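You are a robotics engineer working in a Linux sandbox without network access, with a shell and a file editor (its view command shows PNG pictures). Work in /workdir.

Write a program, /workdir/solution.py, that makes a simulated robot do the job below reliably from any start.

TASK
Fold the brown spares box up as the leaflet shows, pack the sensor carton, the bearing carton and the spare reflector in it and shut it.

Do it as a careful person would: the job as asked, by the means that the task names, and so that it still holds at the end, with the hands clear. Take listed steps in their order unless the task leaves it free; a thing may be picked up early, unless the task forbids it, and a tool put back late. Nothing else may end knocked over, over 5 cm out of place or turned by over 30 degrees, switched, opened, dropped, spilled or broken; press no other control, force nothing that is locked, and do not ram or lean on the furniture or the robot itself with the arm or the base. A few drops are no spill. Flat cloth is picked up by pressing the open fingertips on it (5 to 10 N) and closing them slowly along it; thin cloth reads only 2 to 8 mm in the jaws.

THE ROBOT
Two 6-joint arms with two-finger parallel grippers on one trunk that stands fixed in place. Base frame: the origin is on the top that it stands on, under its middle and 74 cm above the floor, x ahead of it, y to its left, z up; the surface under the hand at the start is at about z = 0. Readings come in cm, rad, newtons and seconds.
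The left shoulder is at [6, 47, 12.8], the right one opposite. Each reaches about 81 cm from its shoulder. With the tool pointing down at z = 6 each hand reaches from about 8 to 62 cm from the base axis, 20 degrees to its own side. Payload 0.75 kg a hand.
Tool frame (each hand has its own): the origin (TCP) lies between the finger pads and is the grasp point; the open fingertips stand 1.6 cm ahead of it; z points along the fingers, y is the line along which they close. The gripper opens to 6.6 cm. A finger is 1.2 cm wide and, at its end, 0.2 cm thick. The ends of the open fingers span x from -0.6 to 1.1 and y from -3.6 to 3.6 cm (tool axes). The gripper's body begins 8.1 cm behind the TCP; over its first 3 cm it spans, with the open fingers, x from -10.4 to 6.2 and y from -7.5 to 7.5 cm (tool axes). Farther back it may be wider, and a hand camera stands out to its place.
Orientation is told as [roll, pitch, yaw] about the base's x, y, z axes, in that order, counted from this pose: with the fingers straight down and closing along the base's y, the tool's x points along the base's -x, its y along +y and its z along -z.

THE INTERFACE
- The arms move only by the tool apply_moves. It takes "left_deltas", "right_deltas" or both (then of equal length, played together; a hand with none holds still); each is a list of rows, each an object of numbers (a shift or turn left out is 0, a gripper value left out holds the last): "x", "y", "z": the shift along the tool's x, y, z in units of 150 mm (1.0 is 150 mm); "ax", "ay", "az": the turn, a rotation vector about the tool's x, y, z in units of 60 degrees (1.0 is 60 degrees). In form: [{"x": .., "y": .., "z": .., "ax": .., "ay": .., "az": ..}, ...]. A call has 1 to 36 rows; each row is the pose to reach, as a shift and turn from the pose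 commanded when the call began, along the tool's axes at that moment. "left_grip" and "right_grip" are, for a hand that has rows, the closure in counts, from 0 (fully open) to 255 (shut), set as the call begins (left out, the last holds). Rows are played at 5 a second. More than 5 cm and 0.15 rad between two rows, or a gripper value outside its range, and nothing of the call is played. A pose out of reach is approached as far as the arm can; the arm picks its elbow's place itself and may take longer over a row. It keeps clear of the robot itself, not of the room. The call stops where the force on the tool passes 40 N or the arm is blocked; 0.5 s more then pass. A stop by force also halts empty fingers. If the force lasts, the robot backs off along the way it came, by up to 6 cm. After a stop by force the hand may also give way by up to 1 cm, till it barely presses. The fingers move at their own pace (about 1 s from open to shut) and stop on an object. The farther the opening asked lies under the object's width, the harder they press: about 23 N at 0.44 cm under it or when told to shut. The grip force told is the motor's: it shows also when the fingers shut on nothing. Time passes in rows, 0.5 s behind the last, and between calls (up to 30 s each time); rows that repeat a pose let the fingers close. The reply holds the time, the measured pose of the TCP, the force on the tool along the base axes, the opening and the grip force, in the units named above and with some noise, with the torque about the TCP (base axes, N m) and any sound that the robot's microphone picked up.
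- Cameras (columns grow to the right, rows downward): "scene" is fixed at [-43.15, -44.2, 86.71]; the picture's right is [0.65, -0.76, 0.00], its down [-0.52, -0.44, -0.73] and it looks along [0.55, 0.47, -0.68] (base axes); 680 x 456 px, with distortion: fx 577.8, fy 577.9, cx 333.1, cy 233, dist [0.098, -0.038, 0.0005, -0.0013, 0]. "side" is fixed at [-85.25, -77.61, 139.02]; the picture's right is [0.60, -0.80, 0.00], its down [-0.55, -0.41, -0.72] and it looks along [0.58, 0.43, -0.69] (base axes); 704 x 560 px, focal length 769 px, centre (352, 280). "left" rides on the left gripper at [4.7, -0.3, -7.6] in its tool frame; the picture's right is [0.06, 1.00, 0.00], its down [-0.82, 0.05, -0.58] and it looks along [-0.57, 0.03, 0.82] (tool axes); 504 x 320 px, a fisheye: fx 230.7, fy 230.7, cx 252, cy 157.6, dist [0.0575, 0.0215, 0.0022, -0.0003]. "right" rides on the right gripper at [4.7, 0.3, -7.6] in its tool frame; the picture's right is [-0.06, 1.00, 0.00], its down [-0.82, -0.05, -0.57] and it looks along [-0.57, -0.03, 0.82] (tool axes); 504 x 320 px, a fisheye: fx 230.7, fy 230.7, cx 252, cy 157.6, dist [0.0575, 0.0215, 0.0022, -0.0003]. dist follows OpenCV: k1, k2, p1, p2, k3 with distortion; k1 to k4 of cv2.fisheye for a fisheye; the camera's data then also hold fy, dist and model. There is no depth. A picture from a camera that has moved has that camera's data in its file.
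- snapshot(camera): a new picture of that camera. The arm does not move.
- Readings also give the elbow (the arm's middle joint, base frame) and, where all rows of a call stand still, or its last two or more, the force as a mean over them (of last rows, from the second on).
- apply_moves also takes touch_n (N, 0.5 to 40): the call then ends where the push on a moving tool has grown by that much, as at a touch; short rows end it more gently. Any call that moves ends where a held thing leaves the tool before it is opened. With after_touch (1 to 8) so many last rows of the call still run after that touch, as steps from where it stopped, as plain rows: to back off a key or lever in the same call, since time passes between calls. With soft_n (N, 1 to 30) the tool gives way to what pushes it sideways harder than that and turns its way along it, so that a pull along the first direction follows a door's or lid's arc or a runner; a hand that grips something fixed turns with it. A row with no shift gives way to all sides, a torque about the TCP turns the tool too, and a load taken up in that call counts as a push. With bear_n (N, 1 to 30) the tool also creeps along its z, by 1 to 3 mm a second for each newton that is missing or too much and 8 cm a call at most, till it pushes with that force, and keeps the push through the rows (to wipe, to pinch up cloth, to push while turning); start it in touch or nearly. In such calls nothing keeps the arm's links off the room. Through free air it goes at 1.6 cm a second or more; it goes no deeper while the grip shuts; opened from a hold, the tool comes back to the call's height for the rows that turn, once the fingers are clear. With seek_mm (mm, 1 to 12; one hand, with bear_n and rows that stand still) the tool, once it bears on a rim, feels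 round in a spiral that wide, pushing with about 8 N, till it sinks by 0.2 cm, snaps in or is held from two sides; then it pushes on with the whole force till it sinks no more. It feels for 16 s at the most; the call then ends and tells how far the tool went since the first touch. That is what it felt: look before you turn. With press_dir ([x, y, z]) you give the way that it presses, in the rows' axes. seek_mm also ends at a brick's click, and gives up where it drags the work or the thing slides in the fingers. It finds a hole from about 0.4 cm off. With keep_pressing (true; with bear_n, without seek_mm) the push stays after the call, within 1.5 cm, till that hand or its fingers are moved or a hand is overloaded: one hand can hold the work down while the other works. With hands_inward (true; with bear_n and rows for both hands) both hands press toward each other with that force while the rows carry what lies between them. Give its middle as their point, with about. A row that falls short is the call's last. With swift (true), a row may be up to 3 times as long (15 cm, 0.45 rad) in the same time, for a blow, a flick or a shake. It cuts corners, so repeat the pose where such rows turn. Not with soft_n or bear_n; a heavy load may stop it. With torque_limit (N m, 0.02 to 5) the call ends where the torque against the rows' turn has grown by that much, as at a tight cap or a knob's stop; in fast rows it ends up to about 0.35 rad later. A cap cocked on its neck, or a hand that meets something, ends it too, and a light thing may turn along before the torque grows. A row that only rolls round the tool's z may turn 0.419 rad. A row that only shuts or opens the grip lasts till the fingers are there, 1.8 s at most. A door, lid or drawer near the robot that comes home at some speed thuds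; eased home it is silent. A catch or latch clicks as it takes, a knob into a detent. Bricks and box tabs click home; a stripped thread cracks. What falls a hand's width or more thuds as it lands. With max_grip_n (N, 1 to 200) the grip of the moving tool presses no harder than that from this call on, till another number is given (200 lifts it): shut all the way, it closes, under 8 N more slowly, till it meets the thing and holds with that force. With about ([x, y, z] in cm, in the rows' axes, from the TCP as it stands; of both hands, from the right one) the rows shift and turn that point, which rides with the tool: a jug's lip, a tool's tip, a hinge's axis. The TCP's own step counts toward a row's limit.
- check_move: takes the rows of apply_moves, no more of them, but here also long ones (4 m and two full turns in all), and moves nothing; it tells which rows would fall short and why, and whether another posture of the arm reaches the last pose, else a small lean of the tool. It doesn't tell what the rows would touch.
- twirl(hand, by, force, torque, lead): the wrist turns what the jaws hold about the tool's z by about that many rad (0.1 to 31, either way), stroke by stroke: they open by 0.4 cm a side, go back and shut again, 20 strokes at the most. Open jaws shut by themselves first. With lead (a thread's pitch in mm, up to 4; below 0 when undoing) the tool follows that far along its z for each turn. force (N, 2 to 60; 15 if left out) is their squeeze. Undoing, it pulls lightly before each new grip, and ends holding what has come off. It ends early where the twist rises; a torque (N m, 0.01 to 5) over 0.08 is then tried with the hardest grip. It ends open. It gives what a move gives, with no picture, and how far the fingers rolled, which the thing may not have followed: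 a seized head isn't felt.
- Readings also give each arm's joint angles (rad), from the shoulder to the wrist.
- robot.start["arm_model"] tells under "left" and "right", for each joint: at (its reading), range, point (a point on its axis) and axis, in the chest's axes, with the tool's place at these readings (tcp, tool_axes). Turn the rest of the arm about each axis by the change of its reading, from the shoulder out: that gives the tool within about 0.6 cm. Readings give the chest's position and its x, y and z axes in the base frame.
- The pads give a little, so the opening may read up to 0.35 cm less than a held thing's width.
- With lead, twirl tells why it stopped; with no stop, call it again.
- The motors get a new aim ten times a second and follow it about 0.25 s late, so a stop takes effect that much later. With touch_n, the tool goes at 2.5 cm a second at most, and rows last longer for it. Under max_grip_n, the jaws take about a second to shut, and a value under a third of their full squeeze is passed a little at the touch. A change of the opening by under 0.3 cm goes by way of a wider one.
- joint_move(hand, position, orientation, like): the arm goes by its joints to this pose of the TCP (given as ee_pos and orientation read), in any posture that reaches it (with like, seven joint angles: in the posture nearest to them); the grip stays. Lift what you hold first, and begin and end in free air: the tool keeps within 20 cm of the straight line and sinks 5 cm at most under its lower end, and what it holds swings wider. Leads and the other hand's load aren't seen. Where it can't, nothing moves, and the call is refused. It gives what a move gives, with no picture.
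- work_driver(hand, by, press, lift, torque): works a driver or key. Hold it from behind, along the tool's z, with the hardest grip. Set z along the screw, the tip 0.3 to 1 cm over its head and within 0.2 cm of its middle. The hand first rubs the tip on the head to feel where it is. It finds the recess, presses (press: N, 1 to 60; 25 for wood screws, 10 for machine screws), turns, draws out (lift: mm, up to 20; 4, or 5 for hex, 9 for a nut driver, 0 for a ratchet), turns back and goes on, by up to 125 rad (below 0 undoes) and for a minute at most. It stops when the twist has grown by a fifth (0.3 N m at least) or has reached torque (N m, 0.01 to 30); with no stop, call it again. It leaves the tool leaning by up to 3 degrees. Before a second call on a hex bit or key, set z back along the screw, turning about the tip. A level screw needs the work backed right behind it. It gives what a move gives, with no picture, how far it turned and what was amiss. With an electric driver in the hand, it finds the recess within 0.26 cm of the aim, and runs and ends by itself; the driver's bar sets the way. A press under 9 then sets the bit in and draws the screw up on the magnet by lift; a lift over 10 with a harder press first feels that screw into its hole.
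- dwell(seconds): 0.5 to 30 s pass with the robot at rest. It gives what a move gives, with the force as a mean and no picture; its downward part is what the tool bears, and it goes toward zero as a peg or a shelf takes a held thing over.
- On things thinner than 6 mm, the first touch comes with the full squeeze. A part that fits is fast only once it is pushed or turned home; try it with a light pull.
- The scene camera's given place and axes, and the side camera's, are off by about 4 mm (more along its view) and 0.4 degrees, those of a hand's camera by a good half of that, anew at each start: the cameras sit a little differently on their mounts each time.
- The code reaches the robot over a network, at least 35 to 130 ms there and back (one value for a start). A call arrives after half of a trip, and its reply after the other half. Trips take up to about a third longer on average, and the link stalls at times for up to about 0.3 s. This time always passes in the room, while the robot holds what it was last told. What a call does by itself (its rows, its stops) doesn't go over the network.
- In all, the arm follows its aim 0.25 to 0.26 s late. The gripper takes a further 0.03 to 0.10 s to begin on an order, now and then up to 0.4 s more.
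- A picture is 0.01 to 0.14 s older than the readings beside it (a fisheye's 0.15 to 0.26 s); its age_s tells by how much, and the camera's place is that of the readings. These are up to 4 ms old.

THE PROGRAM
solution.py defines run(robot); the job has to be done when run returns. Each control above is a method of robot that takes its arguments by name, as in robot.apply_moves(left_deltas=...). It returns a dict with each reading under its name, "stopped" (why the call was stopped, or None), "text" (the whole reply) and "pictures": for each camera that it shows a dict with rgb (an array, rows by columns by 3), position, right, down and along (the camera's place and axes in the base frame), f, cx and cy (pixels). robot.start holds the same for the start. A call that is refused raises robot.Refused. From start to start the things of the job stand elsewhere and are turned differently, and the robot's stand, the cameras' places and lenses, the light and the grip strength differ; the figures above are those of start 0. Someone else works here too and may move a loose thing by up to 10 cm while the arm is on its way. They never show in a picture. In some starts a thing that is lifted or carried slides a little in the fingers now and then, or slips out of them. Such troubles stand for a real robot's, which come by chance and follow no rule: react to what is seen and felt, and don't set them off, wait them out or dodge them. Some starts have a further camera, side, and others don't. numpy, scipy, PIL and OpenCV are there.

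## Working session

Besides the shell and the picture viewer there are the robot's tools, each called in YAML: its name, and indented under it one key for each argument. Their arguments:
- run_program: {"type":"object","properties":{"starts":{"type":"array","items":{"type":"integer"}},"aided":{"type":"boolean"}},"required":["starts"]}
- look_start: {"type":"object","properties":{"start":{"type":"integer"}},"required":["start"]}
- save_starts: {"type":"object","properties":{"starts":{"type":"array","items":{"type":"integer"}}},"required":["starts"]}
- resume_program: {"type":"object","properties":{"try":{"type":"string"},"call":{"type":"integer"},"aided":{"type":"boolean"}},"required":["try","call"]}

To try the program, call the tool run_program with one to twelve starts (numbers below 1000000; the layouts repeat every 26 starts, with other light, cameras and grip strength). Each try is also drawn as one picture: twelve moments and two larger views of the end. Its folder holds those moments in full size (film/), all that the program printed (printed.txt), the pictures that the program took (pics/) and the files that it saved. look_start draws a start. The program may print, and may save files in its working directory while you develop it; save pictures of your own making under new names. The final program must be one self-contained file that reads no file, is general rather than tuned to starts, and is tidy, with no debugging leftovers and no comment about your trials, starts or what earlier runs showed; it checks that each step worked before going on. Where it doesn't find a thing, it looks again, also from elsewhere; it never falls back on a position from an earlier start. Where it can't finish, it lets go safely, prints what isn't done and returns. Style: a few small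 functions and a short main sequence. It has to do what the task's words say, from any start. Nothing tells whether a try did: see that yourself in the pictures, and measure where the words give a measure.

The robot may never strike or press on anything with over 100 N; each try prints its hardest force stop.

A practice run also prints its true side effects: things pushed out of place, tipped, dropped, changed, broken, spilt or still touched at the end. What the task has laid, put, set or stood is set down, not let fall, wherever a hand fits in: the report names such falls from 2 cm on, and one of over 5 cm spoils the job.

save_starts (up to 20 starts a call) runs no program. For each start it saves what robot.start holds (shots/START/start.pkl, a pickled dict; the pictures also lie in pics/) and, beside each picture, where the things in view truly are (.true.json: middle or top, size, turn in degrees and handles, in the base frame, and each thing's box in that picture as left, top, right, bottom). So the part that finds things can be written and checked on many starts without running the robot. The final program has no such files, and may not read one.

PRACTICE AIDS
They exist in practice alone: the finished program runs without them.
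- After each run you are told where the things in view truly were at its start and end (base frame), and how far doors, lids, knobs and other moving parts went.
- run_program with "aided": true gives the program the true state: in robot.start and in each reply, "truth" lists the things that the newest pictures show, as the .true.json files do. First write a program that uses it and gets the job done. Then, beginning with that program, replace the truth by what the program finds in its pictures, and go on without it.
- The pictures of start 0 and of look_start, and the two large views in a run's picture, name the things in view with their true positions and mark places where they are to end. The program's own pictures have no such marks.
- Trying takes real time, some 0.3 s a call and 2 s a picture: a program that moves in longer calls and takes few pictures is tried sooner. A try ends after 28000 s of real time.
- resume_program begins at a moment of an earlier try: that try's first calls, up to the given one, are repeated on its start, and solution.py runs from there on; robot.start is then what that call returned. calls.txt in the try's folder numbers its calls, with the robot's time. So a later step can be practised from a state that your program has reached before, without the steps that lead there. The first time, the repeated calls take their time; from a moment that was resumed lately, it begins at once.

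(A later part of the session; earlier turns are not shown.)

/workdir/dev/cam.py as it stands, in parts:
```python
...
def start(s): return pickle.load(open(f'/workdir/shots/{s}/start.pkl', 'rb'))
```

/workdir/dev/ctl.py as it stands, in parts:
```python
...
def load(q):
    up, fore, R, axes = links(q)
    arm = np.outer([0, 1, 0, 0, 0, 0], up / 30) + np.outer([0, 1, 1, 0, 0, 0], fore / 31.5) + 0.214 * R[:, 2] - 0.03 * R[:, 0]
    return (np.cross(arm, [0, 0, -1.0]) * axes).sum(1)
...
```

```bash
cd /workdir && cat src/d_job.py src/g_main.py src/z_dev.py && cat mk S
```

```text
class Job:
    """The robot, its two hands and what is known of the box."""

    def __init__(self, robot):
        self.robot, self.belief, self.clicks, self.attempt = robot, Belief(), 0, 0
        self.left, self.right = Hand(self, 'left'), Hand(self, 'right')

    def take(self, reply):
        self.left.read(reply)
        self.right.read(reply)
        self.clicks += sum(line.count('click') for line in reply['text'].split('\n') if line.startswith('heard'))
        return reply

    def wait(self, seconds):
        self.take(self.robot.dwell(seconds=seconds))

    def move(self, goals, step=2.5, turn=0.1, gap=None, squeeze=200):
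        """Leads the hands through their poses in step. Tells whether all that they held stayed in the jaws."""
        paths = {hand: [hand.goal()] for hand in goals}
        for ends in zip(*goals.values()):
            legs = [(path, path[-1], end) for path, end in zip(paths.values(), ends)]
            n = max(int(np.linalg.norm(change) / most) + 1 for _, a, b in legs
                    for change, most in ((b[0] - a[0], step), (turn_of(a[1].T @ b[1]), turn), (b[2] - a[2], 3)))
            for path, a, b in legs:
                path += [between(a, b, (k + 1) / n) for k in range(n)]
        if not all(hand.reaches(goal) for hand in goals for goal in goals[hand]):
            raise Failed('a pose is out of reach')
        grips = {} if gap is None else {hand.side + '_grip': round(255 * (1 - gap / OPEN)) for hand in goals}
        done, kept = 1, True
        while done < len(path):
            rows = {hand.side + '_deltas': hand.rows(paths[hand][done:done + 36]) for hand in paths}
            reply = self.take(self.robot.apply_moves(**rows, **grips, **({'max_grip_n': squeeze} if grips else {})))
            done += 36
            if reply['stopped'] or 'short by' in reply['text']:
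                for hand in self.left, self.right:  # a stop makes both arms aim at where they stand
                    paths.setdefault(hand, [hand.goal()] * len(path))
                    hand.settle(0.72 * hand.load)
                if 'left the tool' not in reply['text']:
                    raise Failed(reply['stopped'] or 'a move fell short')
                row = re.search(r'stopped in row (\d+)', reply['text'])
                done, kept = done - 37 + int(row[1]) if row else done, False
        return kept

    def angle(self, fold):
        return self.belief.state[FOLD[fold]]

    def expect(self, angles):
        for fold, angle in angles.items():
            self.belief.state[FOLD[fold]] = angle

    def place(self):
        return self.belief.state[:3].copy()

    def at(self, tip, R=np.eye(3), finger=0.0, push=(0, 0, 0), place=None):
        """A pose given in the frame of the box, where it is or at another place (x, y, yaw)."""
        x, y, yaw = self.place() if place is None else place
        return pose(rz(yaw) @ tip + [x, y, 0], rz(yaw) @ R, finger, rz(yaw) @ push)

    def in_box(self, point):
        x, y, yaw = self.place()
        return rz(-yaw) @ (point - np.array([x, y, 0]))

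    def picture(self, hand=None):
        """A new picture of a hand's camera, or of the scene camera."""
        name = hand.side if hand else 'scene'
        picture = dict(self.robot.snapshot(camera=name)['pictures'][name], name=name)
        if hand:
            picture.update(told=hand.told, joints=hand.joints())
        return dict(picture, kinds=card_and_bench(picture))

    def view(self, hand, goal, height=0):
        """A picture from this pose, with the jaws open and the arm at rest."""
        hand.over(goal, height, gap=OPEN)
        self.wait(0.5)
        hand.settle()
        return self.picture(hand)

    def look(self, hand, tip, R, unsure=None):
        """Finds the box anew from a pose in its frame; unsure gives the angles that some folds may have."""
        for rise, least_share in (0, 0.75), (0, 0.75), (6, 0.7), (12, 0.62):
            before = self.place()
            pictures = [self.view(hand, self.at(tip + rise * Z, R), tip[2]), self.picture()]
            found = self.belief.track(pictures, unsure or {}, least_share)
            if found and (np.abs(self.place() - before) < [3, 3, 12]).all():
                return
        raise Failed('the box was not recognised')


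# ---------------------------------------------------------------------------------------------- the job

FIRST_VIEWS = {'right': [pose([17, -22, 15], rz(90)), pose([14, -16, 15], rz(10))],
               'left': [pose([18, 2, 15], rx(-10) @ rz(-90)), pose([16, -3, 15], rx(-22) @ rz(-10))]}
MORE_VIEWS = {'right': [pose([22, -18, 14], rz(165)), pose([23, -14, 6], ry(-30) @ rz(90)),
                        pose([11, -22, 6], ry(30) @ rz(90)), pose([22, -14, 12], rz(-60))],
              'left': [pose([22, -2, 12], rx(-10) @ rz(-165)), pose([16, -7, 7], rx(-5) @ rz(-30)),
                       pose([15, -2, 8], rx(-28))]}


def let_go(job):
    """Sets down a spare that is held, opens the hands, draws them back and parks them."""
    def set_down_load(hand):
        tip, R, _ = hand.goal()
        if hand is job.left and hand.gap > 3 and hand.squeeze > 5:
            hand.feel_down((np.r_[tip[:2], 0.5], R, np.zeros(6)), 0.3)

    retreats = (set_down_load, lambda hand: hand.back_off(0.6), lambda hand: hand.grip(min(hand.gap + 1.5, OPEN) * (hand.gap > 0.1)),
                lambda hand: hand.back_off(6), Hand.settle, Hand.park, Hand.park)
    for retreat, hand in product(retreats, (job.right, job.left)):
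        with suppress(Failed, job.robot.Refused):
            retreat(hand)


def persist(job, step, *arguments):
    """Repeats a step till it finds its work done, and tells whether it came to that."""
    for job.attempt in range(3 if step is shut_lid else 10):
        try:
            if step(job, *arguments):
                return True
        except (Failed, job.robot.Refused):
            let_go(job)
    return False


def clear_hands(job):
    job.left.park()
    job.right.park()
    return True


STEPS = [('finding the blank', clear_hands), ('finding the blank', calibrate, FIRST_VIEWS),
         ('placing the blank', slide_blank), ('placing the blank', calibrate, MORE_VIEWS),
         *(('the sides', fold_side, side) for side in SIDES),
         ('the ears', carry, EAR_PLACE), *(('the ears', fold_ear, ear) for ear in EARS),
         ('the front wall', crease_front), ('the front wall', carry, TURN_PLACE, FRONT_PLACE),
         ('the front wall', roll_front), ('the front wall', latch_front), ('the back wall', fold_back),
         *(('the wings', step, wing) for wing in WINGS for step in (fold_wing, crimp_wing)), ('the flap', fold_flap),
         *((f'packing the {name}', pack, spare) for name, spare in SPARES.items()),
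         ('shutting the lid', shut_lid), ('clearing the hands', clear_hands)]


def run(robot):
    job = Job(robot)
    for i, (_, *step) in enumerate(STEPS):
        if not persist(job, *step):
            let_go(job)
            print('Not done:', ', '.join(dict.fromkeys(name for name, *_ in STEPS[i:])))
            return


# ======== development add-on
import pickle, sys, time, traceback
np.set_printoptions(precision=2, suppress=True, linewidth=250)
_log = open('log.txt', 'w'); _dat = open('dat.pkl', 'wb'); _lk = open('looks.pkl', 'wb'); _raw = open('raw.pkl', 'wb')
def LOG(*a): print(*a, file=_log, flush=True)
SH = {'left side': ('S+', ('side', 1)), 'right side': ('S-', ('side', -1)), 'left front ear': ('FE+', ('front ear', 1)), 'right front ear': ('FE-', ('front ear', -1)), 'left back ear': ('BE+', ('back ear', 1)), 'right back ear': ('BE-', ('back ear', -1)), 'front wall': ('FW', 'front'), 'wall top': ('WT', 'top'), 'inner wall': ('IW', 'inner'), 'back wall': ('BW', 'back'), 'lid': ('LID', 'lid'), 'left lid wing': ('W+', ('wing', 1)), 'right lid wing': ('W-', ('wing', -1)), 'lid flap': ('FL', 'flap')}
class D: calls = 0; T = {}; shown = {}; box = None; job = None; items = {}
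def note(rep):
    for t in rep.get('truth') or []:
        if t['name'][17:] in SH and 'now' in t: D.T[SH[t['name'][17:]][0]] = t['now']
        elif t['name'] == 'brown spares box':
            yaw = t['yaw'] % 360 - 180; D.T['t'] = t['tilt']; D.box = np.r_[t['centre'][:2] + (rz(yaw) @ Y)[:2] * 8.15 * (1 - cos(t['tilt'])) * (1 if D.T.get('FW', 0) > 80 else -1), yaw]
        elif t['name'] in ('sensor carton', 'bearing carton', 'spare reflector', 'leaflet', 'spares tray'): D.items[t['name']] = (*t['centre'], t['yaw'], t['tilt'])
class Proxy:
    def __init__(s, r): s.r, s.start, s.Refused = r, r.start, r.Refused; note(r.start)
    def __getattr__(s, n):
        def f(**k):
            fr = [x for x in traceback.extract_stack()[:-1] if x.name not in ('go', 'move', 'wait', 'over', 'grip', 'back_off', '<lambda>', '<listcomp>')][-1]
            try: rep = getattr(s.r, n)(**k)
            except s.Refused as e: LOG('!! REFUSED', fr.name, fr.lineno, e); raise
            D.calls += 1; note(rep); D.at = f'{fr.name}:{fr.lineno}'
            if n == 'apply_moves': D.hands = [h for h in ('left', 'right') if h + '_deltas' in k]
            return rep
        return f
_take = Job.take
def take(s, rep):
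    _take(s, rep); o = []
    for h in getattr(D, 'hands', []):
        a = getattr(s, h); pickle.dump((D.calls, h, a.aim, a.told, a.way, a.wrench, rep[h + '_force'], rep[h + '_torque'], rep['stopped']), _raw); _raw.flush(); B = rz(-s.place()[2]); f = lambda v, n=1: ','.join(f'{x:.{n}f}' for x in v)
        o.append(f"{h[0]} {f(s.in_box(a.tip()))} e{f(B @ (a.tip() - a.goal()[0]))} F{f(B @ rep[h + '_force'], 0)} w{a.gap:.2f}/{a.squeeze:.0f}")
    if D.box is not None and np.abs((D.box - D.shown.get('box', 0)) / [.25, .25, 1.5]).max() > 1: o.append('box ' + ','.join(f'{x:.1f}' for x in D.box)); D.shown['box'] = D.box
    for k, v in D.T.items():
        if abs(v - D.shown.get(k, 0)) > 1.6: o.append(f'{k}={v:.0f}'); D.shown[k] = v
    for k, v in D.items.items():
        if np.abs((np.array(v) - D.shown.get(k, 0)) / [.3, .3, .3, 4, 4]).max() > 1: o.append(f'{k.replace("spares ", "")[:3]}{v}'.replace(' ', '')); D.shown[k] = np.array(v)
    LOG(' ', D.calls, D.at, *o)
    for l in rep['text'].split('\n'):
        if l and not l.startswith(('time_s', 'left_', 'right_', 'chest', 'left joints', 'right joints', 'stops so')): LOG('!!', D.calls, D.at, l[:130])
    return rep
Job.take = take
_pic = Job.picture
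def pic(s, hand=None):
    p = _pic(s, hand); p['call'] = D.calls; p['way'] = hand.way.copy() if hand else None; p['true'] = (D.box, dict(D.T), dict(D.items))
    pickle.dump(('pic', {k: cv2.imencode('.png', v)[1] if k == 'rgb' else v for k, v in p.items() if k != 'kinds'}, s.belief.state.copy()), _lk); _lk.flush()
    return p
Job.picture = pic
_fit = Belief.fit
def fit(s, pictures, *a):
    D.fit = r = _fit(s, pictures, *a)
    if sys._getframe(1).f_code.co_name != 'track': LOG('C', pictures[0]['name'], r[0], round(r[1], 2), s.state[:3] - (0 if D.box is None else D.box), (s.state[OFFSET.get(pictures[0]['name'], SLACK)] * 1000).round(), (s.state[SLACK] * 1000).round())
    return r
Belief.fit = fit
_track = Belief.track
def track(s, pictures, unsure, *a):
    pickle.dump(('track', [p['call'] for p in pictures], unsure, s.state.copy(), s.spread.copy()), _lk); _lk.flush()
    ok = _track(s, pictures, unsure, *a); T = dict(D.T); T['BW'] = T.get('BW', 0) - T.get('t', 0)
    LOG('V', D.calls, 'ok' if ok else 'LOST', D.fit[0], round(D.fit[1], 2), s.state[:3].round(1), '' if D.box is None else (s.state[:3] - D.box).round(1), *(f'{n}={s.state[FOLD[k]]:.0f}' + (f'/{T.get(n, 0):.0f}' if D.T else '') for n, k in [*SH.values(), ('t', 'floor')] if k in unsure or D.T and abs(s.state[FOLD[k]] - T.get(n, 0)) > 4))
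    return ok
Belief.track = track
_init = Failed.__init__
def finit(s, *a):
    D.fails = getattr(D, 'fails', 0) + 1
    if D.fails > MAXFAIL: raise SystemExit
    LOG('!! FAILED', D.calls, *[str(x)[:60] for x in a], [f'{x.name}:{x.lineno}' for x in traceback.extract_stack()[-5:-1]]); _init(s, *a)
Failed.__init__ = finit
MAXFAIL = 8
def run(robot):
    try: _run(robot)
    except SystemExit: LOG('## CUT')
def _run(robot):
    D.job = job = Job(Proxy(robot)); first = 0
    if RESUME:
        first, D.calls, job.belief.state, job.belief.spread, hands, extra, D.T = pickle.loads(RESUME); job.__dict__.update(extra); D.shown = dict(D.T)
        for h, d in zip((job.left, job.right), hands): h.__dict__.update(d)
    if 'experiment' in globals(): return experiment(job)
    for i, (name, *step) in list(enumerate(STEPS + [('end', lambda job: True)]))[first:]:
        pickle.dump((i, D.calls, job.belief.state, job.belief.spread, [{k: v for k, v in h.__dict__.items() if k != 'job'} for h in (job.left, job.right)], {k: v for k, v in job.__dict__.items() if k not in ('robot', 'belief', 'left', 'right')}, D.T), _dat); _dat.flush()
        LOG('#', i, D.calls, step[0].__name__, str(step[1:])[:20], time.strftime('%H:%M:%S'))
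        if i >= UNTIL: return
        D.n = 0
        def once(job, *a, f=step[0]):
            D.n += 1
            if D.n > (10 if f in (fold_side, slide_blank) else 3 if f is shut_lid else 5): raise SystemExit
            return f(job, *a)
        if not persist(job, once, *step[1:]):
            LOG('## GAVE UP'); let_go(job); print('Not done:', name); return
_spot = spot_spare
def spot_spare(job, picture, spare, *a):
    r = _spot(job, picture, spare, *a); n = [k for k in SPARES if SPARES[k] == spare][0]; t = D.items.get(n); p = 90 if 'bear' in n else 180
    LOG('S', D.calls, picture['name'], n[:3], None if r is None else r.round(1), '' if r is None or t is None else f'err {(r[:2] - t[:2]).round(1)} {(r[3] - t[3] + p / 2) % p - p / 2:.0f}')
    return r
#!/usr/bin/env python3
"""mk [final] | mk UNTIL [RUNFOLDER STEP] [+exp]"""
import sys,pickle,glob
a=[x for x in sys.argv[1:] if x[0]!='+']; src=''.join(open(f).read() for f in sorted(glob.glob('/workdir/src/[a-y]_*.py')))
if a[:1]!=['final']:
    res=None
    if len(a)>1:
        f=open(glob.glob(f'/workdir/runs/{a[1]}')[0]+'/dat.pkl','rb')
        while True:
            d=pickle.load(f)
            if d[0]==int(a[2].split(':')[0]): res=pickle.dumps((int(a[2].split(':')[-1]),*d[1:])); print('resume at call',d[1]); break
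    src+=open('/workdir/src/z_dev.py').read()+''.join(open(f'/workdir/dev/{x[1:]}.py').read() for x in sys.argv[1:] if x[0]=='+')+f'UNTIL={a[0] if a else 99}\nRESUME={res!r}\n'
open('/workdir/solution.py','w').write(src); compile(src,'s','exec')
#!/usr/bin/env python3
"""S RUNNO : per start the step calls, the alarms and the last true angles"""
import sys,glob,re
for d in sorted(glob.glob(f'/workdir/runs/{sys.argv[1]}*'),key=lambda d:int(d.split('start')[1])):
    L=open(d+'/log.txt').read().split('\n'); print('==',d.split('/')[-1],' '.join(':'.join(l.split()[1:3]) for l in L if l[:1]=='#'))
    seen=set()
    for l in L:
        if (l[:2]=='!!' and 'heard' not in l and 'left the tool' not in l and 'FAILED' not in l) or 'LOST' in l or ('FAILED' in l and not re.search('stopped in|fell short',l)): print('  ',re.sub(r'out of reach, approached as far as the arm can|\(the readings.*|the force on the tool passed its limit','',l)[:130])
        for m in re.findall(r'(?:lea|tra)\([^)]*\)',l):
            if m[:3] in seen: print('   moved',*l.split()[:2],m)
            seen.add(m[:3])
    T=dict(x for l in L if l[:2]=='  ' for x in re.findall(r' ([A-Z]+[+-]?)=(-?\d+)',l))
    if T: print('  ',' '.join(f'{k}={v}' for k,v in T.items()))
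```

```bash
cd /workdir && cat src/e_fold.py
```

```text
# ---------------------------------------------------------------------------------------------- getting ready
# Work places (x, y, yaw) at which both arms reach the part of the box that is being worked on.

FLAT_PLACE, EAR_PLACE, FRONT_PLACE = (16.5, -17.5, 0), (20.2, -16.8, 0), (18, -13, 0)
TURN_PLACE, TIP_PLACE = (14.5, -18.5, -12), (10.5, -18.5, -65)
BACK_PLACE, PACK_PLACE = (18, 0, 0), (19.5, -6.7, 0)
SIDES, WINGS = [('side', 1), ('side', -1)], [('wing', 1), ('wing', -1)]
EARS = [('front ear', 1), ('back ear', 1), ('back ear', -1), ('front ear', -1)]
ANY_ANGLE, PRESS, UPRIGHT = np.arange(0, 101, 4), 12, 88


def find_blank(job):
    """Finds the flat blank with the scene camera, or else with the help of the right hand's camera."""
    belief, pictures = job.belief, [job.picture()]
    belief.state[:3] = FLAT_PLACE
    for y in (-28, -12, None):
        state, spread = belief.state.copy(), belief.spread.copy()
        belief.search(pictures, np.arange(-180, 180, 5))
        belief.doubt(slice(0, 3), [1.5, 1.5, 5])
        agree, share = belief.fit(pictures)
        if agree > 50 and share > 0.75:
            return
        belief.state, belief.spread = state, spread
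        if y:
            pictures = [job.view(job.right, pose([18, y, 24], rz(90)), 20), job.picture()]
    raise Failed('the blank was not found')


def calibrate(job, views):
    """Learns the joint offsets and camera mounts from pictures of the blank, which must lie still meanwhile."""
    find_blank(job)
    belief = job.belief
    state, spread = belief.state.copy(), belief.spread.copy()
    shares = []
    for hand in job.right, job.left:
        pictures = [job.view(hand, goal) for goal in views[hand.side]]
        hand.park()
        if not belief.state[MOUNT[hand.side]].any():
            any(belief.seat_camera(picture) for picture in pictures)
        shares += [belief.fit([picture], (40, 28, 16, 8, 4, 3))[1] for picture in pictures]
    scene = job.picture()
    found, _, _, wrong = find_edges(scene, belief.camera(scene), belief.state, 2)
    if min(shares) > 0.55 and wrong < 0.2 * len(found):
        return True
    belief.state, belief.spread = state, spread


def is_at(job, place, within=(1.2, 1.2, 4)):
    return (np.abs(job.place() - place) < within).all()


def slide_blank(job):
    """Slides the flat blank to its work place under a fingertip of each hand."""
    job.left.park()
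    job.look(job.right, np.array([2, -2, 15]), rz(90))
    if is_at(job, FLAT_PLACE, (1.2, 1.2, 5)):
        return True
    start = job.place()
    end = FLAT_PLACE + np.clip(FLAT_PLACE - start, -2.5, 2.5) * Z  # the soft arms trail in the turn
    front = min(([-6, 16], [0, 16], [6, 16], [11, 11]), key=lambda p: np.linalg.norm(job.at([*p, 0])[0] - [20, 5, 0]))
    back = max(([0, -7], [6, -7]), key=lambda p: -abs(job.at([*p, 0])[0][0] - 19))
    spots = {job.left: np.r_[front, CARD], job.right: np.r_[back, CARD]}
    lean = {job.right: rx(5), job.left: next((rx(-a) for a in (5, 12, 20) if all(
        job.left.reaches(pose(job.at(spots[job.left] + 8 * Z, place=p)[0], rx(-a)), 0.15) for p in (start, end))), rx(-28))}

    def on(hand, share, height=0, force=0):
        here, ahead = (job.at(spots[hand], place=start + s * (end - start))[0] for s in (share, share + 0.01))
        pull = (ahead - here) / (np.linalg.norm(ahead - here) + 1e-3) * (share > 0)
        return pose(here + height * Z, lean[hand], push=force * (0.4 * pull - Z))

    job.right.go(on(job.right, 0, 8), gap=0)
    job.left.go(on(job.left, 0, 8), gap=0)
    job.move({hand: [on(hand, 0, 1)] for hand in spots})
    job.move({hand: [on(hand, 0, 0, 1), on(hand, 0, 0, 5)] for hand in spots}, step=0.4)
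    job.move({hand: [on(hand, share, 0, 5) for share in np.linspace(0.1, 1, 10)] for hand in spots}, step=0.7)
    job.move({hand: [on(hand, 1, 0), on(hand, 1, 8)] for hand in spots})
    job.belief.state[:3] = end


# ---------------------------------------------------------------------------------------------- folding

def look_at_floor(job, unsure=()):
    job.look(job.right, np.array([0, -3, 15]), rz(90), dict.fromkeys(unsure, ANY_ANGLE))


def hold_down(job, hand, spot, R, force):
    """Presses the shut fingertips on a spot of the box."""
    hand.over(job.at(spot + Z, R), spot[2] + 9, gap=0)
    hand.go(job.at(spot, R, push=-2 * Z), job.at(spot, R, push=-force * Z), step=0.4)


class Pinch:
    """The right hand astride a side's crease: its inner finger holds the floor down, the outer one folds."""

    def __init__(self, job, s):
        self.job, self.hand, self.s, self.foot, self.level = job, job.right, s, np.array([7.65 * s, 0, CARD]), 0

    def pose(self, roll, gap, down=0.0, inward=0.0, shift=0):
        R = ry(self.s * (self.level - roll)) @ rz(90)
        return self.job.at(self.foot + shift, R, self.s * gap / 2, -down * Z - inward * self.s * X)

    def finger(self, which):
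        """Where the inner (1) or the outer (-1) fingertip is."""
        return self.job.in_box(self.hand.tip(which * self.s))

    def bear(self):
        """Presses the inner finger on the card, and corrects the card's height if the force is far off."""
        hand = self.hand
        hand.go(self.pose(0, OPEN, PRESS), step=0.3, turn=0.02)
        self.foot[2] += 0.6 * (hand.load - np.clip(hand.load, PRESS, PRESS + 8)) * hand.softness()

    def seat(self):
        """Feels for the bench with the outer finger, then presses the inner one on the card beside it."""
        hand, beyond = self.hand, OPEN * self.s * X - CARD * Z
        hand.go(*(self.pose(-7, -OPEN, shift=beyond + height * Z) for height in (7, 1)), gap=OPEN, squeeze=9)
        hand.settle()
        hand.go(self.pose(-7, -OPEN, 3, shift=beyond), step=0.4)
        bench = self.finger(-1)[2]
        self.foot[2] = bench + CARD
        hand.go(self.pose(0, OPEN, shift=0.3 * Z), self.pose(0, OPEN), self.pose(0, OPEN, PRESS), step=0.3)
        self.foot = self.finger(1)
        for gain in 1, 0.7:
            self.level += gain * np.degrees((self.finger(-1)[2] - bench) / OPEN)
            self.bear()

    def step_in(self, distance):
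        """Sets the inner finger back from the crease, toward which it has crept."""
        self.hand.go(self.pose(0, OPEN), self.pose(0, OPEN, shift=0.3 * Z), step=0.3)
        self.foot[0] -= self.s * distance
        self.hand.go(self.pose(0, OPEN, shift=0.3 * Z), self.pose(0, OPEN), step=0.3)
        self.bear()

    def stroke(self, rest, give, squeeze, roll):
        """Nips the side, which stands at the angle rest, and rolls it up. Tells whether it stayed in the jaws."""
        hand, clamp = self.hand, rest > 33
        gap = 0.8 if clamp else 4.8 * cos(rest) + 0.6
        least = max(gap - give, 0)
        press, firm = (PRESS, PRESS) if rest > 20 else (16 if self.s > 0 else PRESS, 17)
        hand.go(*(self.pose(0, g, press) for g in np.linspace(hand.gap, gap, int((hand.gap - gap) / 1.2) + 3)),
                *[self.pose(0, gap, press, 3)] * 3, gap=least, squeeze=squeeze)
        gap = hand.gap
        if gap < least + (0.1 if clamp else 0.3):
            return rest > 20 and not clamp  # the outer finger has slid under a steep side, which can be clamped now
        hand.go(*(self.pose(a, gap, np.interp(a, (0, 44), (press, firm)), 3) for a in np.r_[0, np.linspace(0, roll, 8)]), turn=0.06)
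        self.job.wait(8 if clamp else 3)
        gap = hand.gap
        if gap < least + 0.1:
            return False
        if clamp:
            hand.go(*(self.pose(a, gap, 6) for a in np.linspace(roll, 0, 6)))
            return True
        if firm > PRESS:
            hand.go(self.pose(roll, gap, PRESS - 1, 3))
        for opening in min(gap + 0.9, OPEN), OPEN:
            hand.go(*[self.pose(roll, opening, 6)] * 2, gap=opening, squeeze=squeeze)
        hand.go(*(self.pose(a, OPEN, 6) for a in np.linspace(roll, 0, 4)[1:]))
        if not rest and gap < 5.35:
            self.step_in(5.6 - gap)
        self.bear()
        return True

    def leave(self):
        tip, R, _ = self.hand.goal()
        self.hand.go((tip + 0.7 * Z, R, np.zeros(6)))
        self.hand.go(*[self.hand.goal()] * 4, self.pose(0, OPEN, shift=7 * Z - self.s * X), gap=OPEN)


def fold_side(job, side):
    """Folds up a side in ever larger strokes, since it springs back after each."""
    look_at_floor(job, [side])
    if job.angle(side) > 73:
        return True
    if side[1] < 0:
        carry(job, EAR_PLACE)
    pinch, nip = Pinch(job, side[1]), 12 + 1.5 * (job.attempt % 3)
    pinch.seat()
    for needed_below, *stroke in (14, 0, 1, nip, 13), (18, 5, 2, 12, 44), (28, 23, 2, 14, 44), (90, 39, 1, 20, 54):
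        if job.angle(side) < needed_below and not pinch.stroke(*stroke):
            break
    else:
        job.expect({side: 78})
    pinch.leave()


def carry(job, *places):
    """Slides the box through these places by its far side."""
    if not is_at(job, places[-1]):
        grip, R = np.array([8.9, 0, 2.8]), ry(6) @ rz(90)
        job.right.over(job.at(grip, R), 9, gap=3.5)
        job.right.grip(0)
        job.right.go(*(job.at(grip, R, place=place) for leg in zip((job.place(), *places), places)
                       for place in np.linspace(*leg, 5)[1:]), step=1, turn=0.05)
        job.belief.state[:3] = places[-1]
        job.right.grip(3.5)
        look_at_floor(job)
    return is_at(job, places[-1])


def fold_ear(job, fold):
    """Clamps an ear and twists it inward, while the left hand holds the blank down."""
    look_at_floor(job)
    hand, sx, sy = job.right, fold[1], PANELS[fold][1][1]
    most, rest = 151, 88
    spot = np.array([7 if fold == EARS[-1] else -6.5, 16.5, 0.4])
    if np.linalg.norm(job.in_box(job.left.tip()) - spot) > 3:
        hand.go(job.at([0, -8, 14], rz(60)))
        hold_down(job, job.left, spot, rx(-30), 10)

    def on(angle, height=0, down=1):
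        tip = [sx * (8.65 - 3.5 * sin(angle)), sy * (7.8 + 3.5 * cos(angle)), 2.6 + height]
        return job.at(tip, rz(sx * sy * (angle - 90)), push=-down * Z)

    if sx * sy > 0:
        hand.go(job.at([0, -2, 11], rz(0)))
    hand.go(on(job.angle(fold), 5, 0), on(job.angle(fold), 0, 0), gap=4)
    hand.grip(0)
    if hand.gap < 0.1:
        raise Failed('the ear was missed')
    hand.go(*(on(angle) for angle in np.linspace(job.angle(fold), most, 16)))
    job.wait(8)
    held = hand.gap > 0.1
    job.expect({fold: rest if held else rest / 2})
    hand.go(*(on(angle) for angle in np.linspace(most, rest, 5)))
    hand.go(*[on(rest, 0, 0)] * 3, on(rest, 6, 0), gap=3)
    return held


def tipped(job, grip, crease, angle, down=0.0, place=None, R=np.eye(3)):
    """The pose of a hand that holds the box at grip, when the box is tipped about a crease of its floor."""
    hinge = np.array([0, crease, CARD / 2])
    return job.at(hinge + rx(angle) @ (grip - hinge), rx(angle) @ R, push=-down * min(1, 0.3 + abs(angle) / 15) * Z, place=place)


def crease_front(job):
    """Breaks the front wall's crease by taking an ear, squaring its side and tipping the box forward."""
    job.left.park()
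    look_at_floor(job, ['front'])
    if job.angle('front') > 18:
        return True
    carry(job, TURN_PLACE, TIP_PLACE)
    hand, grip, R = job.right, np.array([-4.7, 7.8, 2]), ry(2)
    hand.over(job.at(grip + [-0.5, 0, 0.8], ry(-10)), 9, gap=3)
    hand.grip(0)
    hand.go(*(tipped(job, grip, 8.15, angle, 7, R=R) for angle in np.linspace(0, -52, 11)))
    job.wait(8)
    hand.go(*(tipped(job, grip, 8.15, angle, 3, R=R) for angle in np.linspace(-46, 0, 9)))
    hand.go(*[job.at(grip, R)] * 3, job.at(grip + 7.5 * Z), gap=3)
    job.expect({'front': 26})


def spoke(angle):
    """The direction that rises by this angle from the box's +y."""
    return np.array([0, cos(angle), sin(angle)])


def hold_side(job, s):
    """Clamps a side so that it stands upright, and presses the box to the bench."""
    hand, grip, R = job.right, np.array([8.65 * s, -2.5, 1.8]), ry(-10 * s) @ rx(26) @ rz(90)
    hand.go(job.at(grip + [0, -3, 7], R), job.at(grip + [s, -2, 4], R), job.at(grip + 0.3 * s * X, R), gap=5)
    hand.go(*[job.at(grip, R)] * 6, gap=0)
    hand.go(job.at(grip, R, push=-10 * Z))


def leave_side(job):
    tip, R, _ = job.right.goal()
    job.right.go(*[(tip, R, np.zeros(6))] * 3, gap=4)
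    job.right.back_off(8)


def roll_front(job):
    """Raises the front wall, rolls its top and the inner wall over the ears and squeezes them together."""
    hand, job.clicks = job.left, 0
    foot, top, rim = np.array([[0, 8.15, 0.15], [0, 8.1, 4.95], [0, 7.45, 4.95]])

    def finger(tip, lean, gap, push=(0, 0, 0)):
        return job.at(tip, rx(-lean), -gap / 2, push)

    def under_edge(angle):
        return foot + 10.2 * spoke(angle) - 1.8 * Z

    job.right.over(job.at([0, -12, 12], rx(26) @ rz(90)), 12)
    job.look(hand, np.array([0, 20, 16]), rx(-10) @ rz(-90), {'front': ANY_ANGLE})
    rest = max(job.angle('front') - 3, 21)
    hand.go(job.at([0, 24, 14], rx(-28)), gap=0)
    hold_side(job, 1)
    hand.go(*(finger(under_edge(rest) + shift, 28, 0) for shift in ([0, 2.5, 5], [0, 1.2, 1], [0, 0.5, 0])))
    hand.go(*(finger(under_edge(a), 28, 0, 2 * spoke(a + 90) - 2 * cos(a) * spoke(a)) for a in np.linspace(rest, 52, 5)), step=0.8)
    hand.go(*(finger(under_edge(54), 28, gap, 2 * spoke(150)) for gap in (0, 1.2, 2.4, 3.6, 4.6, 5.2, 5.2)), gap=5.2)
    hand.go(*(finger(foot + 8.4 * spoke(a), 28, 5.2, 2 * spoke(a + 100)) for a in np.linspace(54, 88, 5)), step=0.8)
    hand.go(*(finger(top + 4 * spoke(a), 28, 5.2, 5 * spoke(a + 90) - Y) for a in range(100, 173, 6)), step=0.2)
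    leave_side(job)
    hold_side(job, -1)
    job.wait(2)
    leave_side(job)
    job.right.go(job.at([0, -15, 15], rx(10) @ rz(90)))
    hand.go(finger(top + 4 * spoke(172), 4, 5.2, -5 * Z - Y))
    for angles in (175, 190), (200, 210), (220, 230), (240, 250):
        gaps = [1.1 - 3.2 * cos(a) + 0.6 * (a < 195) for a in angles]
        hand.go(*(finger(rim + [0, 3.2, 2.6] * spoke(a), 4, gap, -5 * Z) for a, gap in zip(angles, gaps)), step=0.4, gap=gaps[-1])
    hand.go(*(finger([0, 8.3 - gap, 0.9], 2, gap, -3 * Z) for gap in (1.6, 1.2, 1.1, 1.1)), gap=0)
    for _ in range(30):
        job.wait(10)
        if hand.gap < 0.92:
            break
    job.wait(8)
    rolled = 0.6 < hand.gap < 0.92
    hand.go(*[job.at([0, 7.9, 1.3], rx(-2))] * 4, job.at([0, 7.9, 9], rx(-2)), gap=OPEN)
    if rolled:
        job.expect({'front': 90, 'top': 80, 'inner': 100, **dict.fromkeys(SIDES + EARS, 89)})
    return rolled


def latch_front(job):
    """Presses on the wall top till both tabs are heard to click into their slots."""
    hand, R = job.left, rx(-10) @ rz(-90)
    job.look(hand, np.array([0, 12, 16]), R)
    hand.go(job.at([0, 7.6, 7], R), gap=0)
    for force in 3, 8, 14:
        if job.clicks < 2:
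            hand.go(*[job.at([0, 7.6, 5.1], R, push=-force * Z)] * 5, step=0.4)
    hand.go(job.at([0, 8, 10], R))
    return job.clicks >= 2


def fold_back(job):
    """Folds the back wall by taking the box by its front wall and standing it on its back."""
    hand, grip = job.right, np.array([0, 7.8, 2.2])
    job.left.park()
    look_at_lid(job)
    if job.angle('back') > 24:
        return True
    hand.go(job.at(grip + 14 * Z), job.at(grip), gap=4)
    hand.grip(0, rows=5)
    if not 0.5 < hand.gap < 1.4:
        raise Failed('the front wall was missed')
    hand.go(*(tipped(job, grip, -8.15, angle) for angle in (8, 16, 24)), tipped(job, grip, -8.15, 24, 0, BACK_PLACE), step=1)
    job.belief.state[:3] = BACK_PLACE
    hand.go(*(tipped(job, grip, -8.15, angle, 4) for angle in np.linspace(24, 96, 10)))
    job.wait(8)
    hand.go(*(tipped(job, grip, -8.15, angle) for angle in np.linspace(84, 20, 7)))
    job.belief.state[:3] = PACK_PLACE
    job.expect({'back': 36})
    hand.go(tipped(job, grip, -8.15, 10), tipped(job, grip, -8.15, 0), step=1)
    hand.go(*[job.at(grip)] * 3, job.at(grip + 18 * Z), gap=4)


def look_at_lid(job, unsure=()):
    job.look(job.right, np.array([0, -10, 22]), rz(90), dict.fromkeys(('back', *unsure), ANY_ANGLE))


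def steady_box(job):
    """Holds the box by the left fingertips on its floor."""
    spot = np.array([0, 0.3, CARD])
    if np.linalg.norm(job.in_box(job.left.tip()) - spot) > 2:
        job.left.over(job.at(spot + 9 * Z, rx(-30)), 9, gap=0)
        hold_down(job, job.left, spot, rx(-30), 10)


def along_lid(distance, slope, x=0.0):
    """A point of the back wall and lid, which rise in line from the floor's back crease."""
    return np.array([x, -8.15, CARD / 2]) + distance * spoke(180 - slope)


def behind_lid(job, edge, slope, depth, R, finger, room=0):
    """The pose with a finger behind a point (distance, x) of the lid's far edge, and that deep under it."""
    return job.at(along_lid(edge[0], slope, edge[1]) - [0, CARD / 2 + room, depth], R, finger)


def raise_lid(job, edge, depth, R, finger, lean=0):
    """Lifts the lid upright by its far edge with the rear one of the open fingers."""
    steady_box(job)
    slope = job.angle('back')
    job.right.over(behind_lid(job, edge, slope, 3, ry(lean) @ R, finger, 1.5), 22, gap=2 * abs(finger))
    job.right.go(*(behind_lid(job, edge, slope, depth, ry(lean) @ R, finger)
                   for slope, depth, lean in np.linspace((slope, 3, lean), (UPRIGHT, depth, 0), 8)), step=1)


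def clamp_lid(job, rear):
    """Shuts the jaws on the lid, while the rear finger stays where it is."""
    hand = job.right
    tip, R, wrench = hand.goal()
    hand.go(*((tip + rear * way * R @ Y, R, wrench) for way in (0, 0.5, 1.1, 1.7, 2.1, 2.1, 2.1)), gap=0)
    if hand.gap < 0.1:
        raise Failed('the lid was missed')


def fold_wing(job, wing):
    """Clamps a wing of the upright lid and twists it inward; the hand leans away as it nears the lid."""
    look_at_lid(job)
    hand, s, most, rest = job.right, wing[1], 138, 78

    def on(angle, height=0):
        R = rz(90 + s * (angle - 90))
        return job.at(along_lid(16.9 + height, UPRIGHT, 8.25 * s) + 2.9 * R @ X, R @ ry(min(0.3 * angle, 12)))

    raise_lid(job, (18.3, 11.15 * s), 1.4, rz(90 - 90 * s), -2.25 * s, -10)
    clamp_lid(job, -s)
    hand.go(*(on(angle) for angle in np.linspace(10, most, 14)))
    job.wait(8)
    job.expect({wing: rest})
    hand.go(*(on(angle) for angle in np.linspace(most, rest, 6)))
    hand.go(*[on(rest)] * 5, on(rest, 7), gap=3)
    look_at_lid(job, [wing])
    return job.angle(wing) > 50


def crimp_wing(job, wing):
    """Squeezes a wing toward the upright lid, so far that it springs back to a right angle."""
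    look_at_lid(job)
    hand, s, place = job.right, wing[1], job.place()

    def astride(yaw, gap, force):
        R = rx(yaw / 4) @ rz(-s * yaw)
        return job.at(along_lid(16.6, 86, 4.8 * s) - CARD / 2 * Y + 0.6 * s * R @ X, R, -gap / 2, force * (0.4 * Y - s * X))

    edge, R = (24.1, 5.8 * s), rx(11) @ rz(-45 * s)
    raise_lid(job, edge, 7.5, R, -OPEN / 2)
    for yaw, gap, force in (45, 5.1, 1), (36, 4.1, 1.5), (25, 3, 1.5), (16, 1.95, 1):
        hand.go(astride(yaw, gap + 0.5, force))
        hand.grip(gap, rows=2)
    job.wait(8)
    held = hand.squeeze > 1
    job.expect({wing: 88 if held else 80})
    hand.go(astride(45, OPEN, 0), gap=OPEN)
    hand.go(*(behind_lid(job, edge, *stage, R, -OPEN / 2, 1) for stage in np.linspace((UPRIGHT, 7.5), (30, 2), 7)), step=1.5)
    look_at_lid(job, [wing])
    return held and is_at(job, place, (0.7, 1.5, 3.5)) and job.angle(wing) > (70 if job.attempt else 85)


def fold_flap(job):
    """Clamps the flap of the upright lid and bends it by laying the lid back."""
    look_at_lid(job)
    hand = job.right

    def on(slope, angle, height=0):
        R = rx(90 - slope - angle)
        return job.at(along_lid(20.1, slope) + (1.2 + height) * R @ Z, R)

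    raise_lid(job, (24.1, 0), 2.8, rz(0), -2.25)
    clamp_lid(job, -1)
    hand.go(*(on(*angles) for angles in np.linspace((UPRIGHT, 0), (10, 135), 16)), step=1.5)
    job.wait(8)
    job.expect({'flap': 76})
    hand.go(on(20, 100), on(30, 76))
    hand.go(*[on(30, 76)] * 4, on(30, 76, 8), gap=4)
    look_at_lid(job, ['flap'])
    return job.angle('flap') > 55
```

```bash
cd /workdir && cat src/f_pack.py; grep -n "joint angles\|joints" runs/084_start125/calls.txt | head -3; python3 - <<'E'
import pickle,glob
d=pickle.load(open(glob.glob('/workdir/shots/*/start.pkl')[0],'rb')); print([k for k in d])
E
```

```text
# ---------------------------------------------------------------------------------------------- packing
# A spare's width and its place in the box; then, of its coloured part, the colour channel, the faintest tint,
# the half sides and the heights as it lies on the tray.

Spare = namedtuple('Spare', 'width slot channel faintest half heights')
SPARES = {'sensor carton': Spare(4.0, (-3.1, -3.0), 2, 0.02, (3.5, 2.0), (0.4, 2.6)),
          'bearing carton': Spare(4.6, (4.1, -0.3), 1, 0.04, (2.3, 2.3), (0.4, 2.4)),
          'spare reflector': Spare(4.0, (-3.1, 2.4), 0, 0.2, (2.8, 1.8), (2.0, 2.2))}
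COMPASS = np.stack([cos(np.arange(0, 360, 5)), sin(np.arange(0, 360, 5))])
SURVEY = [pose([x, y, 20], rz(yaw)) for x, y, yaw in ((16, -2, 0), (16, 16, 0), (30, 24, 0), (12, 27, -90), (24, 42, 0))]
GRIP_HEIGHT, CARRY_HEIGHT = 1.1, 7.2


def patches(picture, camera, spare, height):
    """The outlines of all patches of the spare's colour and about its size, as seen at this height."""
    x, y = np.mgrid[-10:55:0.125, -35:55:0.125]
    rgb = sample(cv2.GaussianBlur(picture['rgb'].astype(np.float32), (0, 0), 0.7),
                 project(picture, camera, np.stack([x, y, height + 0 * x], -1)))
    tint = (3 * rgb[..., spare.channel] - rgb.sum(2)) / 2 / (rgb.sum(2) + 30)
    for level in np.geomspace(spare.faintest, 0.45, 24):
        for outline in cv2.findContours((tint > level).astype(np.uint8), cv2.RETR_LIST, cv2.CHAIN_APPROX_SIMPLE)[0]:
            j, i, across, down = cv2.boundingRect(outline)
            patch = tint[i:i + down, j:j + across]
            if 25 < min(patch.shape) <= max(patch.shape) < 90 and cv2.contourArea(outline, True) < 0 \
                    and (patch > 1.2 * level + 0.02).mean() > 0.08:
                yield outline[:, 0, ::-1] * 0.125 + [x.min(), y.min()]


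def spot_spare(job, picture, spare, lifts=(0, 1, 2)):
    """Where a patch has the spare's outline: x, y, its lift above the tray's floor and yaw. Or None."""
    camera, yaws, fits = job.belief.camera(picture), np.arange(0, 180, 2), []
    eye, corners = camera[0], np.array(list(product(*((-half, half) for half in spare.half), spare.heights)))
    corners = np.array([corners @ rz(yaw).T for yaw in yaws])
    height = spare.heights[1] + lifts[0]
    for points, lift in product(patches(picture, camera, spare, height), lifts):
        depth = height - eye[2]
        middle = eye[:2] + ((points.min(0) + points.max(0)) / 2 - eye[:2]) * (1 + (lift - lifts[0]) / depth)
        rays = corners + np.r_[middle, lift] - eye
        excess = (points @ COMPASS).max(0) - ((eye[:2] + rays[..., :2] * depth / rays[..., 2:]) @ COMPASS).max(1)
        shift = excess @ np.linalg.pinv(COMPASS)
        misfit = np.sqrt(((excess - shift @ COMPASS) ** 2).mean(1)) + 0.05 * (lift - lifts[0])
        fits.append((misfit.min(), *(middle + shift[misfit.argmin()]), lift, yaws[misfit.argmin()]))
    return np.array(min(fits)[1:]) if fits and min(fits)[0] < 0.4 else None


def lean_for_reach(tip):
    """The left hand leans toward its shoulder where that is far, and away from it where it is near."""
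    out = (tip - SHOULDER['left']) * [1, 1, 0]
    distance = np.linalg.norm(out)
    return turned(np.radians(np.interp(distance, (14, 20, 48, 54), (-16, 0, 0, 5))) * np.cross(out / distance, Z))


def at_spare(job, spare, place, height, back=0):
    """A pose of the left hand across the spare, with the camera bracket off the pole, shoulder and leaflet."""
    def turned_to(yaw):
        tip = place[:3] + rz(yaw) @ [-back, 0, height]
        return pose(tip, lean_for_reach(tip) @ rz(yaw))

    def drawbacks(yaw):
        x, y = bracket = place[:2] + 12 * np.array([cos(yaw), sin(yaw)])
        cramped = max(9 - np.hypot(x, y), 15 - np.linalg.norm(bracket - SHOULDER['left'][:2]), min(x - 38, 18 - y), 0)
        return not job.left.reaches(turned_to(yaw), 0.08), cramped, abs(yaw)

    yaws = (place[3] + np.arange(0, 360, 90 if spare.half[0] == spare.half[1] else 180)) % 360 - 180
    return job.left.near(*turned_to(min(yaws, key=drawbacks))[:2])


def find_spare(job, spare):
    """Seeks the spare with the scene camera, then from several poses, and follows it till the hand is close above."""
    for view in None, *SURVEY:
        place, height = spot_spare(job, job.view(job.left, view, 20) if view else job.picture(), spare), 10
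        for _ in range(6):
            if place is None:
                break
            before, close = place, height < 10
            picture = job.view(job.left, at_spare(job, spare, place, height, height / 5 - 0.8), 0 if close else 12)
            place = spot_spare(job, picture, spare)
            still = place is not None and np.linalg.norm(place[:2] - before[:2]) < 1.5
            if still and close:
                return place
            place, height = before if close else place, 4 if still else 10
    raise Failed('a spare was not found')


def draw_clear(job, spare, place):
    """Draws a spare away from what leaves no room for a finger beside it, by the shut fingertips on its top."""
    hand, (x, y, _) = job.left, job.in_box(place[:3])
    along = rz(place[3]) @ X
    way = 3 * along * np.sign(along @ ([22, 16, 0] - place[:3]))
    if max(abs(x), abs(y)) < 13.5:
        way = (job.at([*spare.slot, 0] if max(abs(x), abs(y)) < 8 else [1.2 * x, 1.2 * y, 0])[0] - place[:3]) * [1, 1, 0]
    hand.go(at_spare(job, spare, place, 5))
    hand.grip(0, rows=6)
    hand.go(at_spare(job, spare, place, 3.4))
    hand.feel_down(at_spare(job, spare, place, 1), 0.2)
    tip, R, _ = hand.goal()
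    hand.go((tip + way, R, np.r_[way, 0, 0, 0]), step=0.3)
    hand.back_off(5)


def lies_in_box(job, spare, place):
    """Whether the spare lies clear of the walls and of the room that the wings and the flap need."""
    corners = [job.in_box(place[:3] + rz(place[3]) @ [*corner, 0]) for corner in product(*((-half, half) for half in spare.half))]
    return all(abs(x) < 7.8 and -7.8 < y < 6 for x, y, _ in corners)


def watch_box(job):
    job.look(job.right, np.array([0, -25, 23]), rz(90))


def set_down(job, spare):
    """Lowers the held spare to its place till the floor bears it, allowing for how it sits in the jaws."""
    hand, (x, y) = job.left, spare.slot
    held = spot_spare(job, job.picture(hand), spare, [hand.tip()[2] - GRIP_HEIGHT])
    if held is not None:
        x += (job.in_box(hand.tip()) - job.in_box(held[:3]))[0]
    lean = lean_for_reach(job.at([x, y, 0])[0])
    hand.go(job.at([x, y, CARRY_HEIGHT], lean), job.at([x, y, GRIP_HEIGHT + 0.7], lean), step=1)
    hand.feel_down(job.at([x, y, GRIP_HEIGHT - 0.6], lean), 0.25)


def pack(job, spare):
    """Takes a spare across its width, sets it down in its place in the box and checks how it lies."""
    hand = job.left

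    def check_grip():
        if abs(hand.gap - spare.width) > 0.8:
            raise Failed('the spare is not in the jaws')

    watch_box(job)
    place = find_spare(job, spare)
    hand.go(at_spare(job, spare, place, 3.2), gap=min(spare.width + 2, OPEN))
    if not hand.feel_down(at_spare(job, spare, place, GRIP_HEIGHT), 0.4) \
            and hand.tip()[2] > place[2] + spare.heights[1] - 0.6:
        return draw_clear(job, spare, place)
    hand.grip(0, 18, rows=6)
    check_grip()
    above = job.at([*spare.slot, CARRY_HEIGHT])[0]
    hand.go(at_spare(job, spare, place, CARRY_HEIGHT - place[2]), pose(above, lean_for_reach(above) @ rz(job.place()[2])), step=1.5)
    watch_box(job)
    check_grip()
    set_down(job, spare)
    check_grip()
    hand.grip(spare.width + 0.9)
    hand.back_off(8, step=1.5)
    place = spot_spare(job, job.view(hand, at_spare(job, spare, np.r_[above[:2], 0, job.place()[2]], 10, 1.2)), spare)
    return place is not None and lies_in_box(job, spare, place)


# ---------------------------------------------------------------------------------------------- shutting

HINGE, PUSHER = along_lid(4.8, 90), rx(28) @ rz(90)


def on_lid(job, reach, angle, force):
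    """The pose of the right fingertips on the lid, this far from its hinge."""
    tip = HINGE + reach * spoke(90 - angle) + 0.3 * spoke(180 - angle)
    return job.at(tip, PUSHER, push=force * spoke(-min(1.5 * angle, 90)))


def look_at_front(job, unsure=()):
    job.look(job.left, np.array([0, 20, 12]), rx(-20) @ rz(-90), dict.fromkeys(unsure, ANY_ANGLE))


def swing_lid(job):
    """Pushes the lid over till its wings are inside the sides. One that is creased already is pushed low down."""
    def behind(slope, room=0):
        return job.at(along_lid(20.8, slope) - [0, room, 2.5], rx(slope / 3.2) @ rz(90))

    hand, back, rest = job.right, job.angle('back'), job.angle('lid')
    if rest < 10:
        reach = 7.5
        hand.over(behind(back, 1.5), 22, gap=0)
        hand.go(*map(behind, np.linspace(back, UPRIGHT, 7)), job.at(HINGE + [0, -0.7, reach], PUSHER), step=1)
    else:
        reach = 4
        hand.over(job.at([0, -24, 4], PUSHER), 22, gap=0)
        hand.go(job.at([0, -14, 4], PUSHER), job.at(HINGE - 0.5 * Y, PUSHER), on_lid(job, 0.3, rest, 1.5), step=0.6)
    for angle in 15, 30, 40, 45, 50, 55, 62, 68:
        if angle == 62:
            job.left.go(job.at([0, 11, 8], rx(-30)), step=1)
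        if angle > rest:
            hand.go(on_lid(job, reach, angle, 1.5), step=0.4)
        if hand.load > 10:
            raise Failed('a wing has met a side')
    job.expect({'back': 89, 'lid': 67})


def tuck_flap(job):
    """Bends the flap in behind the front wall with the left hand, while the right one presses the lid home."""
    def on_flap(angle, y=6.6, force=1.5):
        return job.at([0, y, HINGE[2] + 15.3 * cos(angle) - 2], rx(-30), push=-force * Y)

    left, right = job.left, job.right
    look_at_front(job)
    reach = (job.in_box(right.tip()) - HINGE) @ spoke(90 - 68)
    left.go(on_flap(68, 16, 0), on_flap(68, 10.5, 0), gap=0)
    left.go(on_flap(68), step=0.4)
    for angle in 72, 76, 79:
        job.move({left: [on_flap(angle)], right: [on_lid(job, reach, angle, 3)]}, step=0.2)
    left.go(job.at([0, 10, 8], rx(-30)), step=0.4)
    for angle in 84, 87, 90:
        right.go(on_lid(job, reach, angle, 3), step=0.2)
    job.wait(8)
    right.back_off(2, step=0.4)
    right.back_off(10)
    job.expect({'back': 89, 'lid': 92, 'flap': 88})


def shut_lid(job):
    """Shuts the lid and checks that it stays down by itself."""
    hold_down(job, job.left, np.array([0, 7.7, 5.05]), rx(-30), 5)
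    job.look(job.right, np.array([0, -10, 22]), rz(90), {'lid' if job.angle('lid') else 'back': ANY_ANGLE})
    try:
        swing_lid(job)
        tuck_flap(job)
        job.wait(20)
        look_at_front(job, ['lid'])
        return job.angle('back') + job.angle('lid') > 174
    finally:
        job.expect({'back': 49, 'lid': 40, 'flap': 80})  # where another attempt would find them


['stopped', 'text', 'time_s', 'left_ee_pos', 'left_orientation', 'left_force', 'left_torque', 'left_opening', 'left_grasp_force', 'left_joint angles', 'left_elbow', 'right_ee_pos', 'right_orientation', 'right_force', 'right_torque', 'right_opening', 'right_grasp_force', 'right_joint angles', 'right_elbow', 'chest position', 'chest axes', 'pictures', 'arm_model']
```

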